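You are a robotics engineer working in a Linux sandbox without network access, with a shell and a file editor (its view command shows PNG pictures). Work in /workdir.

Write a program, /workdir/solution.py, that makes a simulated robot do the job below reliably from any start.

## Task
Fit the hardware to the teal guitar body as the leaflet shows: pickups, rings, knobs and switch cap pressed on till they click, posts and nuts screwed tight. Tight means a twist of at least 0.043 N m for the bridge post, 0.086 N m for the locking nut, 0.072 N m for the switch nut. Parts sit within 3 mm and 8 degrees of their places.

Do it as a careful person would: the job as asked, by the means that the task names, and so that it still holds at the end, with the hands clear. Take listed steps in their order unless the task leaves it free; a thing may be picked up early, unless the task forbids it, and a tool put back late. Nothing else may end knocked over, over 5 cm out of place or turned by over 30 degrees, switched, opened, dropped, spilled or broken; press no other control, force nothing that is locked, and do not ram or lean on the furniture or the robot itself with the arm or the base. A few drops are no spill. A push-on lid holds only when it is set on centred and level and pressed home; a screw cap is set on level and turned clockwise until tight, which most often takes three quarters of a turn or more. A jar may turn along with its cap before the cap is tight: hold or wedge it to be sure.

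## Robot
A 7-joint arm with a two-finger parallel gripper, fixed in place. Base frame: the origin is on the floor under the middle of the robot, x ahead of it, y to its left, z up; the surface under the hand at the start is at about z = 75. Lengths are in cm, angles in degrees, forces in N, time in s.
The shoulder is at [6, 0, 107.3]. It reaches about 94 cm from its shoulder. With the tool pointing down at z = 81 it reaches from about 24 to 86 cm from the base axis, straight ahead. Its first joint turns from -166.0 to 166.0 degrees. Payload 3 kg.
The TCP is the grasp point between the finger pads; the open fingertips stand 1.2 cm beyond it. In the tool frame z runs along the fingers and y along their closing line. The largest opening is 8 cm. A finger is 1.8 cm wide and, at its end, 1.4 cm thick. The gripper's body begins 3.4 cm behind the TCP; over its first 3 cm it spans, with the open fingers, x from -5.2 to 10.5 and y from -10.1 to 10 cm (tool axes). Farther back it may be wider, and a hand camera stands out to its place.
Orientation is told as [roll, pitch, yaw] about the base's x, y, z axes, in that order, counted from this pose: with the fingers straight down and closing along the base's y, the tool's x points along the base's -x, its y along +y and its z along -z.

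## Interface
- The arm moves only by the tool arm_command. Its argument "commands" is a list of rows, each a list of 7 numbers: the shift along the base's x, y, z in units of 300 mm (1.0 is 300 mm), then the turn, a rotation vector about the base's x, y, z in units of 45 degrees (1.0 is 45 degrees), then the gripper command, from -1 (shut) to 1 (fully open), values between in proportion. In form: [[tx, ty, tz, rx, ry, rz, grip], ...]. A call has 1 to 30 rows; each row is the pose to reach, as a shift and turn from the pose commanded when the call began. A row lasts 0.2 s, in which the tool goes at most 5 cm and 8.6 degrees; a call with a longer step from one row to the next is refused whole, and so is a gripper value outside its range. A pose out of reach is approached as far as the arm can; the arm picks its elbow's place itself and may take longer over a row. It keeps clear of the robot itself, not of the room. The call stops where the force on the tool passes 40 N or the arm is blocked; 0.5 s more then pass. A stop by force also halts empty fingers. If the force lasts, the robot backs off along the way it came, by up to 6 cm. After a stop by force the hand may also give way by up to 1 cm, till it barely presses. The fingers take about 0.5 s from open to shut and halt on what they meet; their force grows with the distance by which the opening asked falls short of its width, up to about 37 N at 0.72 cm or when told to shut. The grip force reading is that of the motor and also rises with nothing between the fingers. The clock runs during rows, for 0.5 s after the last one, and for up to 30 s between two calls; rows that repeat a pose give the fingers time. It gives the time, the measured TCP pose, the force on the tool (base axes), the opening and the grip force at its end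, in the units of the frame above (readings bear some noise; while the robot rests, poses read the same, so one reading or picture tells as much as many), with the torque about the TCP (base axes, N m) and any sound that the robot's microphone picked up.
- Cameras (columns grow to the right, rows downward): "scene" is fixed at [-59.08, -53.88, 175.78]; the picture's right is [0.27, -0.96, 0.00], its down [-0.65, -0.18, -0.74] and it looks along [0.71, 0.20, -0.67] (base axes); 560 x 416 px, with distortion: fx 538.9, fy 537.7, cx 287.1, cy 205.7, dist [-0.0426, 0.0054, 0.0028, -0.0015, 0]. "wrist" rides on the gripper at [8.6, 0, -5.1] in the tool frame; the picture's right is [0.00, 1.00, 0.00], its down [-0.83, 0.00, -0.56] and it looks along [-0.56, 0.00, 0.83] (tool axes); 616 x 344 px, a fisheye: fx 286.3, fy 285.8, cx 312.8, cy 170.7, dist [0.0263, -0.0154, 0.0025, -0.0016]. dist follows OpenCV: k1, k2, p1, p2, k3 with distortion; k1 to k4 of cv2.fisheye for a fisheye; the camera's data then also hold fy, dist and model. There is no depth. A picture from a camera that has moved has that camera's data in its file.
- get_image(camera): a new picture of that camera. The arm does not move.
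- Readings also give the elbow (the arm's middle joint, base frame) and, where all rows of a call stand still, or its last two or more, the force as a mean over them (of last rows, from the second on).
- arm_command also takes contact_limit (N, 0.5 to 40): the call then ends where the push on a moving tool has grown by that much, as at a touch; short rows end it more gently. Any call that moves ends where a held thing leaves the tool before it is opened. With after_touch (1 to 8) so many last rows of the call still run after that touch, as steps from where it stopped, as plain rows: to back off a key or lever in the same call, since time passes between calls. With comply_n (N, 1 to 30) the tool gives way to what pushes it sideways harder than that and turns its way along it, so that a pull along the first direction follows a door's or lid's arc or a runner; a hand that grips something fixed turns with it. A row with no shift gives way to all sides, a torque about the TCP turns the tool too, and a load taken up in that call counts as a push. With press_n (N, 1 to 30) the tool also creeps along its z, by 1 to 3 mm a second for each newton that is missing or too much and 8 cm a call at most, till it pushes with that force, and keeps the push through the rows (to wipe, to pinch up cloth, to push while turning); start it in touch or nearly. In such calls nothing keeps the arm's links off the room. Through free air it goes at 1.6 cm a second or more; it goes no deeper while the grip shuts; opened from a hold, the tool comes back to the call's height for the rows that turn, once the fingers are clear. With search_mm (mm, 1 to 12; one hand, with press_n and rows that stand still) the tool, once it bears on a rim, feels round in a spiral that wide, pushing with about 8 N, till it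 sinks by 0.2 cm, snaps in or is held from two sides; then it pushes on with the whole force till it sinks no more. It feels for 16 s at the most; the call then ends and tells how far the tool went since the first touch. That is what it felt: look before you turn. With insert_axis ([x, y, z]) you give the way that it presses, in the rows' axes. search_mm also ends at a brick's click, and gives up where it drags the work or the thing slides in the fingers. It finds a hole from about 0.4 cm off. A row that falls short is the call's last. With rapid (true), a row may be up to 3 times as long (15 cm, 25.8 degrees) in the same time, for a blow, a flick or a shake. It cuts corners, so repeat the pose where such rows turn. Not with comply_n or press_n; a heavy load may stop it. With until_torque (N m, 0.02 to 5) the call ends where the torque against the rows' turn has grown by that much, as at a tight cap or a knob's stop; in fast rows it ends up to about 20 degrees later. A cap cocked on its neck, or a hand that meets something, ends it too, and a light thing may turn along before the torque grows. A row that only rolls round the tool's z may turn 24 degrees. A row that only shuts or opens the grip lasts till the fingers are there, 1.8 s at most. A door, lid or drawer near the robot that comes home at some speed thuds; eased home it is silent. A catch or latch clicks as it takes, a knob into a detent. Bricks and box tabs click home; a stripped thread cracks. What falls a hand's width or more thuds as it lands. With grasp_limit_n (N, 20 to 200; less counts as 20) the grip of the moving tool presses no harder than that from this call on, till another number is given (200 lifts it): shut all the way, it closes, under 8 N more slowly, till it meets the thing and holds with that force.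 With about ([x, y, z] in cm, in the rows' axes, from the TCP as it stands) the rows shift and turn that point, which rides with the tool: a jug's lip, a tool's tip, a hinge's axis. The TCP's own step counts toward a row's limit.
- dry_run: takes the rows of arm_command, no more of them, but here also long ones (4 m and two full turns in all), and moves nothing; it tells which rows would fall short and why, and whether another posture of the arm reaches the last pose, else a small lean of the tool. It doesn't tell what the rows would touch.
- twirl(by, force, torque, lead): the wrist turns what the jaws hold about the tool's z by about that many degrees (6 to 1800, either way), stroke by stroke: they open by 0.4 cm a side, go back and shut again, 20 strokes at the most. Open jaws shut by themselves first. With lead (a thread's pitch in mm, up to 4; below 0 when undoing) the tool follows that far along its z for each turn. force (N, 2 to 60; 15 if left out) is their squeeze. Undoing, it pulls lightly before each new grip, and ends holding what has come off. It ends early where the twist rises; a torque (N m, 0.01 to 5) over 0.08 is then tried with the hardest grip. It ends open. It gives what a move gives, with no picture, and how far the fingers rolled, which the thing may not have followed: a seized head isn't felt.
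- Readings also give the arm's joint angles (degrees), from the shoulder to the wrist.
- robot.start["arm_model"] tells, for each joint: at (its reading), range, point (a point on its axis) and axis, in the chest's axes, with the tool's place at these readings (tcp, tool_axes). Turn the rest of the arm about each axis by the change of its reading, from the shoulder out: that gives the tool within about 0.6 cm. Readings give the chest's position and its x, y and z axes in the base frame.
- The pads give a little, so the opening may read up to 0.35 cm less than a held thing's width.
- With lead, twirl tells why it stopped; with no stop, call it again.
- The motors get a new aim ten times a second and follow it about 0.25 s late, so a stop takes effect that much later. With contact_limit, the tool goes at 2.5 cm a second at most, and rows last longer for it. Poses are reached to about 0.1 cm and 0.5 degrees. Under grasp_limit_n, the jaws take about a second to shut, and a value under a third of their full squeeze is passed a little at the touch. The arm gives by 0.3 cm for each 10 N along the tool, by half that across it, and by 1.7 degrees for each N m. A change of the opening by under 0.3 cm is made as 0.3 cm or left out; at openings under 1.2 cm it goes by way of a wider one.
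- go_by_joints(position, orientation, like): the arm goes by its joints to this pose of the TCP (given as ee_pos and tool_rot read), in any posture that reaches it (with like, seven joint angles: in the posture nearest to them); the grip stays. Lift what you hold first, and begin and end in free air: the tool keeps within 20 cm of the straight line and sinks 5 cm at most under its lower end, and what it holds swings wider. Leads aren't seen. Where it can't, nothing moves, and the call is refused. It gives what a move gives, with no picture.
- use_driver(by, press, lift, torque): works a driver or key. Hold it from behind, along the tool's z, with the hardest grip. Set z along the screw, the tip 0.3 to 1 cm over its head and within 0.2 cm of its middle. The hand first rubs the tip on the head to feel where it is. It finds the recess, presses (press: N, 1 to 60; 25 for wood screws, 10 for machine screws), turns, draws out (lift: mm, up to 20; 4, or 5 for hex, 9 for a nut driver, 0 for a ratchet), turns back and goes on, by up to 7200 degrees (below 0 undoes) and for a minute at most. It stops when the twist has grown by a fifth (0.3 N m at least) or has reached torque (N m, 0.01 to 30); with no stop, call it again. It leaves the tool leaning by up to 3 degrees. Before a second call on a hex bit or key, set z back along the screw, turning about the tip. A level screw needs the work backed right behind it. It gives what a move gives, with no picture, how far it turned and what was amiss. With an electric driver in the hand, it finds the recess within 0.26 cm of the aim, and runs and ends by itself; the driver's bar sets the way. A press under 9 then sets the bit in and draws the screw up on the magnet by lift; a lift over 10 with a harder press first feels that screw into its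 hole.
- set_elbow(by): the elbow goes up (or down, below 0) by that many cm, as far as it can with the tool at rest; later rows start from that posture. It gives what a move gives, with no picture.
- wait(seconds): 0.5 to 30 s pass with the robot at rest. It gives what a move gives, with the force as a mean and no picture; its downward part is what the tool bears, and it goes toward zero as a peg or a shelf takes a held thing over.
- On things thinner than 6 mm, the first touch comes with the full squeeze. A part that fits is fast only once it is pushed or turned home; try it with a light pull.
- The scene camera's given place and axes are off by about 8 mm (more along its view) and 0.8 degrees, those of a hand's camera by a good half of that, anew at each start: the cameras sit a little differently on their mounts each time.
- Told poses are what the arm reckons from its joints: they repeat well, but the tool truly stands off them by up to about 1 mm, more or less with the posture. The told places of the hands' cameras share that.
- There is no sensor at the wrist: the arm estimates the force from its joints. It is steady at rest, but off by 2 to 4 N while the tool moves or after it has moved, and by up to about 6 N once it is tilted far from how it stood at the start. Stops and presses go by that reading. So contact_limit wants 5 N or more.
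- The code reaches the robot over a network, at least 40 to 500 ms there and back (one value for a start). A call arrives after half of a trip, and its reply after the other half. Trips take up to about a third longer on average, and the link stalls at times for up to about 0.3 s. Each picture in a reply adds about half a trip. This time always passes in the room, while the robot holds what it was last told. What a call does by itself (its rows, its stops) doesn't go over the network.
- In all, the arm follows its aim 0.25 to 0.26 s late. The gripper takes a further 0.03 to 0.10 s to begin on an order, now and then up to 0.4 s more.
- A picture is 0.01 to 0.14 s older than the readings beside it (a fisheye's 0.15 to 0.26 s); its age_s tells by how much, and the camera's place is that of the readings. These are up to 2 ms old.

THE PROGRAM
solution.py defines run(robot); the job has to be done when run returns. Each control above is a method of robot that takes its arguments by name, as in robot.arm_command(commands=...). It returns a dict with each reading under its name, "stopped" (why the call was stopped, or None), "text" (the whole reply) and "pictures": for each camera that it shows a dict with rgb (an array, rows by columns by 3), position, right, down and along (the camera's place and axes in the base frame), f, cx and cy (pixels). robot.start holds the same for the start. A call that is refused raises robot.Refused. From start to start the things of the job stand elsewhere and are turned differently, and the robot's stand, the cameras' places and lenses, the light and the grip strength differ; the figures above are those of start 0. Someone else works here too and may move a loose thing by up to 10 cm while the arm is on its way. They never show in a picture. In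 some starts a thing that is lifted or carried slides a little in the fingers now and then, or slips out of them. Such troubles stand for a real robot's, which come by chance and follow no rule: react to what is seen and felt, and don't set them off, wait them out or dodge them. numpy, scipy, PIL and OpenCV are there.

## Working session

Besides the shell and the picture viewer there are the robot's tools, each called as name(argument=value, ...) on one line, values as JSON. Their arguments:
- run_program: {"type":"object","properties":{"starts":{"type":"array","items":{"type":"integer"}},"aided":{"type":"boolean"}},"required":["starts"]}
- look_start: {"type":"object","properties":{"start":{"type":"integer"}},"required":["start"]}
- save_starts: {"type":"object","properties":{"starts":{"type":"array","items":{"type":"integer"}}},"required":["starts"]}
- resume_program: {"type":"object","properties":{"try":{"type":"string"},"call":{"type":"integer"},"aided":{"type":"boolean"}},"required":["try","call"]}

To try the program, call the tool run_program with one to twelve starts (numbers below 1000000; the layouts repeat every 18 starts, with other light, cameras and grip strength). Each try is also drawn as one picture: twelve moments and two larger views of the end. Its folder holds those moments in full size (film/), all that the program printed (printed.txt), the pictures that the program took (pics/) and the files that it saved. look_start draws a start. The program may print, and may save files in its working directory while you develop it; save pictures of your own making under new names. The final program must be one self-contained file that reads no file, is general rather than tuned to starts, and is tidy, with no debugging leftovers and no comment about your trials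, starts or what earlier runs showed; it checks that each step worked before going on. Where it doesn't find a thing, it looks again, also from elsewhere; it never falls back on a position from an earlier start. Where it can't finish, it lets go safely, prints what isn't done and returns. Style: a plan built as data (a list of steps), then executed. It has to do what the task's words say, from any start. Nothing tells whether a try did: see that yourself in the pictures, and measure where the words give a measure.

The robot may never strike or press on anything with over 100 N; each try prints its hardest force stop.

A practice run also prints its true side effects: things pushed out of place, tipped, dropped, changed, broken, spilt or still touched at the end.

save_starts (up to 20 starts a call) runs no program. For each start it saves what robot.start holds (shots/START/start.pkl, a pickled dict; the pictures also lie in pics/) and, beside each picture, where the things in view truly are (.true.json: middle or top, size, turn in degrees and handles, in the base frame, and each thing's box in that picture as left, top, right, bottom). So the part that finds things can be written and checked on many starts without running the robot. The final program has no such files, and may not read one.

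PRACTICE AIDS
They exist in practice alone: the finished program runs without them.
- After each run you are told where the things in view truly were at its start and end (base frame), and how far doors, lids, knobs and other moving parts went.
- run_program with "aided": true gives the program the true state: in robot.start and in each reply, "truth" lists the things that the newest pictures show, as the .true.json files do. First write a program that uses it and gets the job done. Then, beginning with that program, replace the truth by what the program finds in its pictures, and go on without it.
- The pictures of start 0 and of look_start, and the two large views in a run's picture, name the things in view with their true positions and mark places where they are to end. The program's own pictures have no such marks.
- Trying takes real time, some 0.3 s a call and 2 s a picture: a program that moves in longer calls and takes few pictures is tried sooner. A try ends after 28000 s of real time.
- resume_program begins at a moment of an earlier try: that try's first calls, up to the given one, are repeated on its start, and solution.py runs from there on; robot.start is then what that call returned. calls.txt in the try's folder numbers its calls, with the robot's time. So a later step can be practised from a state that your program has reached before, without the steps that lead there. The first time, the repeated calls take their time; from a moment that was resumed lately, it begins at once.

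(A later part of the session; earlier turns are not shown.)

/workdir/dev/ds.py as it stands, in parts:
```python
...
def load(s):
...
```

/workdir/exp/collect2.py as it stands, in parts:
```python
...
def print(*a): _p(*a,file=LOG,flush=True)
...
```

View /workdir/start0/pics/000_scene.png

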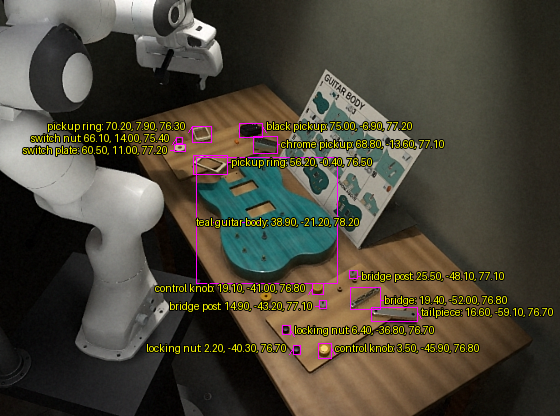

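View /workdir/start0/pics/000_wrist.png

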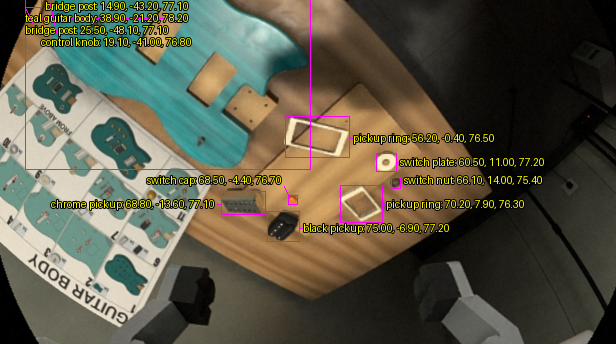

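```bash
cd /workdir; cat runs/015_start5/log.txt | cut -c1-260 | head -70; ls runs/015_start5; sed -n 1,5p runs/015_start5/calls.txt | cut -c1-300
```

```text
{'teal guitar body': 1, 'tailpiece': 1, 'bridge': 1, 'switch plate': 1, 'bridge post': 2, 'locking nut': 2, 'chrome pickup': 1, 'black pickup': 1, 'pickup ring': 2, 'switch nut': 1, 'switch cap': 1, 'control knob': 3} 22.3
EXP 5
SHORT [44.02 14.73 89.52  0.    0.    9.67] [44.01, 14.73, 89.58] F[-0.2  1.3 -1.1] w8.0 J[126  20 -99 153  35  36 -14] | 
track [ 0.01 -0.01  0.  ] 0.05 87
  TRUE tailpiece [31.2, -18.3, 76.7] -31.0 0 [76.1, 77.2] in body [-29.94  11.21  -2.49]
pick tailpiece [31.16, -18.34, 77.41] F[-0.9  0.4  0.5] w1.76 J[  42   29  -57  160   83   25 -153] | 
calls.txt
film
film.png
log.txt
pics
printed.txt
solution.py
1 5.0 s go_by_joints
2 5.2 s get_image
3 8.0 s go_by_joints
4 8.1 s get_image
5 9.9 s go_by_joints
```

```bash
cd /workdir; grep -rh "twirl\|rolled\|strokes" runs/0*/printed.txt | cut -c1-700 | sed -n '1p;5p;12p'; python3 - <<'E'
import pickle
s=pickle.load(open('shots/0/start.pkl','rb')); print(s.keys()); print(s['text'][:900])
import json; print(json.load(open('shots/0/pics/000_wrist.true.json'))if 0 else open('shots/0/pics/000_wrist.true.json').read().replace('\n','').replace('  ','')[:700])
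E
```

```text
twirl {'by': 720, 'force': 15, 'torque': 0.06, 'lead': 1} t: 84.2 | ee_pos: [38.96, 7.7, 80.67] | tool_rot: [-0.4, -0.5, 0.0] | ft_force: [-0.3, 0.9, -1.1] | mean force: [-0.32, 0.92, -1.06] | torque: [0.0, -0.13, 0.11] | grip_width: 2.81 | grip_force: 0.0 | fingers rolled: 720.0 | strokes: 6
twirl {'by': 900, 'force': 15, 'torque': 0.06, 'lead': 0.5} t: 90.8 | ee_pos: [43.94, 7.57, 80.87] | tool_rot: [-0.4, 0.1, -14.5] | ft_force: [0.3, 0.0, 0.9] | mean force: [0.03, -0.1, 1.04] | torque: [-0.08, -0.16, -0.02] | grip_width: 2.81 | grip_force: 0.1 | fingers rolled: 900.0 | strokes: 6
twirl {'by': 360, 'force': 15, 'torque': 0.05, 'lead': 0.5} t: 138.4 | ee_pos: [60.96, 7.9, 80.83] | tool_rot: [-0.3, -0.5, 45.1] | mean force: [0.24, 0.22, -0.69] | grip_width: 2.72 | stops so far: 2, the hardest at 40 N | fingers rolled: 360.0 | strokes: 4
dict_keys(['stopped', 'text', 't', 'ee_pos', 'tool_rot', 'ft_force', 'torque', 'grip_width', 'grip_force', 'joint angles', 'elbow', 'chest position', 'chest axes', 'pictures', 'arm_model'])
t: 0.0
ee_pos: [44.79, -0.94, 110.45]
tool_rot: [0.0, -0.1, 0.0]
ft_force: [0.0, 0.0, 0.0]
torque: [0.0, 0.0, 0.0]
grip_width: 7.99
grip_force: 0.1
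joint angles: [-1.4, -29.8, 0.0, 143.2, 0.0, 66.5, -1.5]
elbow: [-2.5, 0.2, 138.8]
chest position: [-0.01, 0.02, 107.3]
chest axes: [[1.0, 0.0, 0.0], [0.0, 1.0, 0.0], [0.0, 0.0, 1.0]]
{"time_s": 0.0, "things": [{"name": "teal guitar body", "centre": [38.9, -21.2, 78.2], "size": [41.4, 28.9, 6.5], "yaw": -135.0, "tilt": 0, "foot_top_z": [75.0, 81.5], "box": [25, -132, 310, 169]}, {"name": "tailpiece", "centre": [16.6, -59.1, 76.7], "size": [1.8, 10.0, 1.1], "yaw": -172.0, "tilt": 0, "foot_top_z": [76.1, 77.3]}, {"name": "bridge", "centre": [19.4, -52.0, 76.8], "size": [1.3, 8.7, 1.3], "yaw": -129.0, "tilt": 0, "foot_top_z": [76.1, 77.4]}, {"name": "switch plate", "centre": [60.5, 11.0, 77.2], "size": [3.4, 3.4, 0.2], "yaw": -135.0, "tilt": 0, "foot_top_z": [77.1, 77.3], "box": [376, 153, 396, 171]}, {"name": "bridge post", "centre": [14.9, -43.2, 77.1], "size": [1.8, 1.8, 
```

```bash
cd /workdir; cat runs/015_start3/log.txt runs/016_start18/log.txt| cut -c1-230 | grep -v "^SHORT\|^track" | head -70; grep -rh "stopped\|strokes" runs/0*/printed.txt runs/0*/log.txt | grep -o "stopped: [^|]*" | sed 's/[0-9.]\+/N/g' | sort | uniq -c | sort -rn | head -20
```

```text
{'teal guitar body': 1, 'tailpiece': 1, 'bridge': 1, 'switch plate': 1, 'bridge post': 2, 'locking nut': 2, 'chrome pickup': 1, 'black pickup': 1, 'pickup ring': 2, 'switch nut': 1, 'switch cap': 1, 'control knob': 2} 253.9
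EXP 3
  TRUE bridge post [69.4, -20.2, 77.1] -133.0 0 [76.1, 78.2] in body [-31.47 -12.19  -2.11]
pick bridge post [69.4, -20.19, 77.58] F[-0.4  0.2 -1. ] w1.67 J[-31  46  15  98 -18  38 -97] | 
over [53.66, 7.53, 81.54] F[ 0.8 -0.2 -1.5] w1.67 J[ 56  25 -42 138  38  28 -18] | 
{'press_n': 4} h=0.48 [53.78, 8.0, 81.17] F[-0.9 -0.6  4.6] w1.67 J[ 56  26 -41 138  38  27 -17] | 
   ^ offset 0.4 lateral [ 0.41 -0.05]
{'press_n': 4} h=0.46 [53.76, 7.85, 81.15] F[-0.7  0.2  4.1] w1.67 J[ 55  26 -41 138  38  28 -18] | 
   ^ offset 0.3 lateral [ 0.26 -0.03]
{'press_n': 4} h=0.46 [53.71, 7.85, 81.15] F[-1.2  0.   3.8] w1.67 J[ 55  26 -40 138  38  27 -18] | 
   ^ offset 0.2 lateral [0.25 0.02]
{'press_n': 4} h=0.46 [53.73, 7.78, 81.15] F[-0.2  0.3  4. ] w1.67 J[ 54  26 -40 138  38  28 -18] | 
   ^ offset 0.15 lateral [0.18 0.  ]
{'press_n': 4} h=0.48 [53.73, 7.72, 81.17] F[-0.5 -0.3  4. ] w1.67 J[ 55  26 -40 138  38  27 -18] | 
   ^ offset 0.1 lateral [0.12 0.  ]
{'press_n': 4} h=0.32 [53.72, 7.66, 81.01] F[-2.8  0.2  4.3] w1.69 J[ 54  26 -40 138  38  27 -18] | 
   ^ offset 0 lateral [0.06 0.01]
twirl {'by': 720, 'force': 15, 'torque': 0.085, 'lead': 0.5} h=0.21 [53.76, 7.66, 80.9] F[-0.7 -0.  -0.7] w2.72 J[ 26  20 -14 140  13  22   0] | fingers rolled: 720.0 | strokes: 6
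twirl {'by': 720, 'force': 15, 'torque': 0.085, 'lead': 0.5} h=0.02 [53.74, 7.66, 80.71] F[ 0.3  1.2 -1.2] w2.81 J[ 14  19  -4 140   5  22   6] | fingers rolled: 720.0 | strokes: 6
twirl {'by': 720, 'force': 15, 'torque': 0.085, 'lead': 0.5} h=0.03 [53.74, 7.67, 80.72] F[ 0.4 -0.6 -0.7] w2.79 J[ 15  19  -5 140   6  21  13] | fingers rolled: 2.0 | strokes: 2 | stopped: the twist at the wrist rose to the torqu
twirl {'by': 60, 'force': 40, 'torque': 0.1, 'lead': 0.5} h=0.03 [53.7, 7.68, 80.72] F[-0.4  0.3  0.3] w2.77 J[ 17  19  -7 140   8  21  22] | fingers rolled: 2.0 | strokes: 2 | stopped: the twist at the wrist rose to the torque as
twirl {'by': 60, 'force': 40, 'torque': 0.13, 'lead': 0.5} h=0.03 [53.7, 7.69, 80.72] F[ 0.8 -1.  -0.7] w2.7 J[ 19  20  -9 140   9  21  30] | fingers rolled: 2.0 | strokes: 2 | stopped: the twist at the wrist rose to the torque as
twirl {'by': 60, 'force': 40, 'torque': 0.16, 'lead': 0.5} h=0.04 [53.69, 7.71, 80.73] F[0.4 0.6 0.5] w2.79 J[ 24  20 -13 140  12  22  49] | fingers rolled: 9.0 | strokes: 2 | stopped: the twist at the wrist rose to the torque ask
twirl {'by': 60, 'force': 40, 'torque': 0.2, 'lead': 0.5} h=0.07 [53.7, 7.74, 80.76] F[-0.1 -0.2 -1.1] w2.79 J[ 29  20 -17 140  17  22  71] | fingers rolled: 20.0 | strokes: 2 | stopped: the twist at the wrist rose to the torque a
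twirl {'by': 60, 'force': 40, 'torque': 0.3, 'lead': 0.5} h=0.07 [53.77, 7.71, 80.76] F[ 0.4  1.  -0.5] w2.79 J[ 48  24 -34 138  34  25 118] | fingers rolled: 60.0 | strokes: 1
  TRUE bridge post [53.7, 7.7, 80.3] 121.0 0 [79.3, 81.3] in body [-3.7   3.73  1.09]
{'teal guitar body': 1, 'tailpiece': 1, 'bridge': 1, 'switch plate': 1, 'bridge post': 2, 'locking nut': 2, 'chrome pickup': 1, 'black pickup': 1, 'pickup ring': 2, 'switch nut': 1, 'switch cap': 1, 'control knob': 2} 25.8
EXP 0
  TRUE switch plate [60.5, 11.0, 77.2] -135.0 0 [77.1, 77.3] in body [39.03  7.96 -1.95]
pick switch plate [60.53, 11.03, 78.14] F[-0.8 -0.2 -0.9] w3.19 J[ 10  31   1 124  -2  25 -77] | 
over [54.86, -17.54, 82.8] F[-0.3  0.3  2.8] w3.19 J[ 13  24 -31 132  25  30   8] | 
down h=0.81 [54.91, -17.59, 81.0] F[ 0.  -3.2  2.4] w3.19 J[ 12  26 -29 132  28  28   6] | stopped in row 15: the force on the tool changed by as much 
  TRUE switch plate [54.7, -17.3, 79.3] 90.0 0 [79.2, 79.4] in body [15.03 -8.13  0.15]
  TRUE switch nut [66.1, 14.0, 75.4] 113.0 180 [75.0, 75.7] in body [45.12  6.15 -3.75]
pick switch nut [66.16, 13.94, 76.3] F[ 0.8 -3.5  5.6] w1.72 J[ 22  41  -8 110  11  31 -38] | 
over [54.82, -17.52, 83.12] F[-0.3 -2.  -1.7] w1.72 J[ 12  23 -30 133  24  29   9] | 
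down h=0.74 [54.85, -17.47, 81.19] F[-1.  -0.3  0.1] w1.72 J[ 11  26 -28 132  27  27   7] | stopped in row 14: the force on the tool changed by as much 
{'press_n': 5, 'search_mm': 3} h=0.71 [54.75, -17.44, 81.16] F[-0.5 -0.4  4.7] w1.72 J[ 10  26 -27 132  27  27   7] | the tool went since the first touch: [-0.07, 0.02, -0.01] | stopped in row 3: it sank and bears again, or is hel
twirl {'by': 720, 'force': 15, 'torque': 0.11, 'lead': 1} h=0.49 [54.69, -17.37, 80.94] F[-1.   0.1 -0.5] w2.84 J[ -1  24 -17 134  18  23  14] | fingers rolled: 720.0 | strokes: 6
twirl {'by': 720, 'force': 15, 'torque': 0.11, 'lead': 1} h=0.29 [54.69, -17.36, 80.74] F[-1.   1.6 -0.4] w2.84 J[ -4  23 -13 134  14  22  17] | fingers rolled: 720.0 | strokes: 6
twirl {'by': 720, 'force': 15, 'torque': 0.11, 'lead': 1} h=0.19 [54.7, -17.33, 80.64] F[-1.8 -0.8 -0.7] w2.86 J[ -5  23 -13 134  13  22  18] | fingers rolled: 720.0 | strokes: 6
twirl {'by': 720, 'force': 15, 'torque': 0.11, 'lead': 1} h=0.19 [54.69, -17.3, 80.64] F[ 0.6 -0.4  1. ] w2.86 J[ -3  24 -15 134  14  22  27] | fingers rolled: 2.0 | strokes: 2 | stopped: the twist at the wrist rose to the torque 
  TRUE switch nut [54.6, -17.3, 79.7] 18.0 180 [79.4, 80.1] in body [14.95 -8.06  0.55]
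     16 stopped: the twist at the wrist rose to the torque asked for
     16 stopped: the jaws are shut, and hold nothing
      1 stopped: the jaws are shut,and hold nothing
      1 stopped: the force on the tool passed its limit at N N (the readings are from after the stop); cp is now the measured one 
      1 stopped: F passed its limit at N N (the readings are from after the stop); 
```

```bash
cd /workdir; cat runs/015_start{0,6,9,16}/log.txt runs/016_start{9,16}/log.txt | cut -c1-200 | grep -v "^SHORT\|^track\|^{'teal\|^over" | sed 's/J\[[^]]*\]//; s/stopped in row/sir/' | cut -c1-170 | head -60; grep -l "ring" runs/0*/printed.txt runs/0*/log.txt | head -20
```

```text
EXP 0
  TRUE switch plate [60.5, 11.0, 77.2] -135.0 0 [77.1, 77.3] in body [39.03  8.09 -1.92]
pick switch plate [60.49, 11.02, 78.18] F[ 0.  -0.9  1. ] w3.19  | 
down h=0.81 [54.95, -17.6, 81.01] F[-1.2 -0.8  1.9] w3.19  | sir 15: the force on the tool changed by as much 
  TRUE switch plate [54.7, -17.4, 79.3] 90.0 0 [79.2, 79.4] in body [15.01 -8.14  0.18]
  TRUE switch nut [66.1, 14.0, 75.4] 113.0 180 [75.0, 75.7] in body [45.13  6.21 -3.72]
pick switch nut [66.15, 14.02, 76.38] F[ 0.8 -0.1  2.2] w1.69  | 
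EXP 6
  TRUE bridge post [59.4, 26.2, 77.1] -14.0 0 [76.1, 78.2] in body [-24.92  -2.52  -2.18]
pick bridge post [59.44, 26.19, 77.57] F[ 2.1  1.9 -0.7] w1.68  | 
down h=0.47 [39.88, 36.54, 81.22] F[2.  4.3 0.4] w1.68  | sir 6: the force on the tool changed by as much a
{'press_n': 5, 'search_mm': 3} h=0.20 [39.74, 36.49, 80.95] F[0.1 1.9 3.3] w1.68  | the tool went since the first touch: [-0.09, -0.05, 0.0] | sir 3: it sank a
twirl {'by': 720, 'force': 15, 'torque': 0.085, 'lead': 0.5} h=0.04 [39.79, 36.48, 80.79] F[ 2.3  3.2 -0.7] w2.79  | fingers rolled: 720.0 | strokes: 5
twirl {'by': 720, 'force': 15, 'torque': 0.085, 'lead': 0.5} h=-0.10 [39.79, 36.39, 80.65] F[ 1.8  1.8 -1.2] w2.79  | fingers rolled: 720.0 | strokes: 5
twirl {'by': 720, 'force': 15, 'torque': 0.085, 'lead': 0.5} h=-0.07 [39.8, 36.4, 80.68] F[1.8 2.8 0.7] w2.79  | fingers rolled: 2.0 | strokes: 2 | stopped: the twist at 
  TRUE bridge post [39.8, 36.4, 80.3] -12.0 0 [79.3, 81.3] in body [-3.78  3.89  1.02]
  TRUE bridge post [62.5, 7.3, 77.1] 97.0 0 [76.1, 78.1] in body [-40.35   8.71  -2.18]
pick bridge post [62.54, 7.31, 77.62] F[ 1.3  0.6 -0.8] w1.68  | 
down h=0.39 [45.11, 41.78, 81.19] F[ 2.7  2.1 -1.2] w1.68  | sir 6: the force on the tool changed by as much a
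twirl {'by': 720, 'force': 15, 'torque': 0.085, 'lead': 0.5} h=0.21 [45.05, 41.6, 81.01] F[0.7 2.6 0.6] w2.82  | fingers rolled: 720.0 | strokes: 5
twirl {'by': 720, 'force': 15, 'torque': 0.085, 'lead': 0.5} h=0.08 [45.06, 41.65, 80.88] F[ 1.5  3.1 -1. ] w2.79  | fingers rolled: 720.0 | strokes: 5
twirl {'by': 720, 'force': 15, 'torque': 0.085, 'lead': 0.5} h=0.00 [45.1, 41.59, 80.8] F[2.9 0.3 0. ] w2.76  | fingers rolled: 185.0 | strokes: 5 | stopped: the twist at
  TRUE bridge post [45.1, 41.6, 80.3] -79.0 0 [79.3, 81.3] in body [-3.9  -3.56  1.02]
  TRUE bridge [71.1, 24.9, 76.8] -48.0 0 [76.1, 77.4] in body [-34.14  -9.79  -2.48]
pick bridge [71.09, 24.93, 77.58] F[ 1.8  2.8 -0.2] w1.2  | 
down h=1.91 [42.63, 39.05, 82.67] F[1.7 0.2 1.6] w1.2  | sir 8: the force on the tool changed by as much a
{'press_n': 5, 'search_mm': 3} h=0.94 [42.46, 39.05, 81.7] F[1.1 0.5 2.2] w1.2  | the tool went since the first touch: [-0.1, -0.07, -0.93] | sir 3: it sank an
  TRUE bridge [42.5, 39.0, 80.9] -45.0 0 [80.3, 81.5] in body [-3.85  0.17  1.62]
EXP 9
  TRUE chrome pickup [61.8, 34.0, 77.2] 168.0 0 [76.1, 78.3] in body [ 27.6  -14.08  -2.  ]
pick chrome pickup [61.77, 34.01, 78.9] F[-2.  -0.7  0.1] w3.73  | 
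EXP 16
  TRUE chrome pickup [64.0, 38.6, 77.2] -92.0 0 [76.1, 78.3] in body [ 27.52 -10.69  -1.94]
pick chrome pickup [64.0, 38.56, 78.87] F[0.7 0.  1. ] w3.74  | 
down h=0.03 [52.84, 22.07, 81.94] F[ 2.1 -1.   0.1] w3.71  | sir 5: the force on the tool changed by as much a
{'press_n': 10} h=-0.11 [52.92, 22.07, 81.8] F[-1.1 -1.2  5.9] w3.71  | 
{'press_n': 14} h=-0.11 [52.93, 22.07, 81.8] F[-2.2 -1.4 12.4] w3.71  | 
{'press_n': 18} h=-0.11 [52.94, 22.07, 81.8] F[-2.8 -1.3 16.4] w3.71  | 
{'press_n': 22} h=-0.11 [52.94, 22.07, 81.8] F[-4.1 -1.9 20.3] w3.71  | 
{'press_n': 26} h=-0.12 [52.95, 22.07, 81.79] F[-5.5 -2.7 24.7] w3.71  | 
{'press_n': 30} h=-0.13 [52.96, 22.07, 81.78] F[-6.4 -3.2 27.6] w3.71  | 
before pull [52.97, 22.08, 81.78] F[-6.2 -3.1 28. ] w3.71  | 
pull [52.98, 22.1, 81.76] F[-2.6 -1.4 15.7] w3.71  | 
  TRUE chrome pickup [53.1, 22.2, 79.8] -91.0 9 [78.2, 81.4] in body [10.88 -0.17  0.66]
EXP 9
  TRUE chrome pickup [61.8, 34.0, 77.2] 168.0 0 [76.1, 78.3] in body [ 27.57 -14.14  -1.95]
pick chrome pickup [61.8, 33.97, 78.47] F[-0.3 -0.8  0.7] w3.76  | 
EXP 16
  TRUE chrome pickup [64.0, 38.6, 77.2] -92.0 0 [76.1, 78.3] in body [ 27.55 -10.59  -1.9 ]
pick chrome pickup [63.95, 38.61, 78.46] F[-0.1 -0.5  1.7] w3.77  | 
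down h=-0.00 [52.97, 22.15, 81.46] F[-0.2 -1.   1.2] w3.77  | sir 6: the force on the tool changed by as much a
{'press_n': 5, 'search_mm': 3} h=-0.83 [52.64, 22.1, 80.63] F[-0.5 -1.8  3.8] w3.77  | the tool went since the first touch: [-0.37, -0.05, -0.83] | sir 3: it s
{'press_n': 10, 'comply_n': 2} h=-0.83 [52.64, 22.1, 80.63] F[-1.7 -2.6  8.3] w3.77  | 
{'press_n': 14, 'comply_n': 2} h=-0.83 [52.63, 22.1, 80.63] F[-0.8 -3.2 11.1] w3.77  | 
{'press_n': 18, 'comply_n': 2} h=-0.84 [52.63, 22.1, 80.62] F[-1.3 -3.2 16.6] w3.77  | 
{'press_n': 22, 'comply_n': 2} h=-0.84 [52.63, 22.1, 80.62] F[-1.2 -2.4 20. ] w3.77  | 
{'press_n': 26, 'comply_n': 2} h=-0.84 [52.62, 22.1, 80.62] F[-1.3 -2.6 23.8] w3.77  | 
{'press_n': 30, 'comply_n': 2} h=-0.84 [52.62, 22.1, 80.62] F[-1.5 -4.2 28.8] w3.77  | 
  TRUE chrome pickup [52.7, 22.2, 79.4] -90.0 0 [78.3, 80.5] in body [10.85  0.26  0.3 ]
down h=-0.56 [52.38, 22.02, 81.94] F[ 0.1 -0.3  0. ] w0.0  | sir 3: the force on the tool changed by as much a
runs/003_start8/printed.txt
runs/012_start0/printed.txt
runs/012_start13/printed.txt
runs/013_start1/printed.txt
runs/013_start10/printed.txt
runs/013_start11/printed.txt
runs/013_start14/printed.txt
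runs/013_start2/printed.txt
runs/013_start4/printed.txt
runs/013_start5/printed.txt
runs/013_start7/printed.txt
runs/013_start8/printed.txt
runs/015_start0/log.txt
runs/015_start16/log.txt
runs/015_start3/log.txt
runs/015_start5/log.txt
runs/015_start6/log.txt
runs/015_start9/log.txt
runs/016_start10/log.txt
runs/016_start12/log.txt
```

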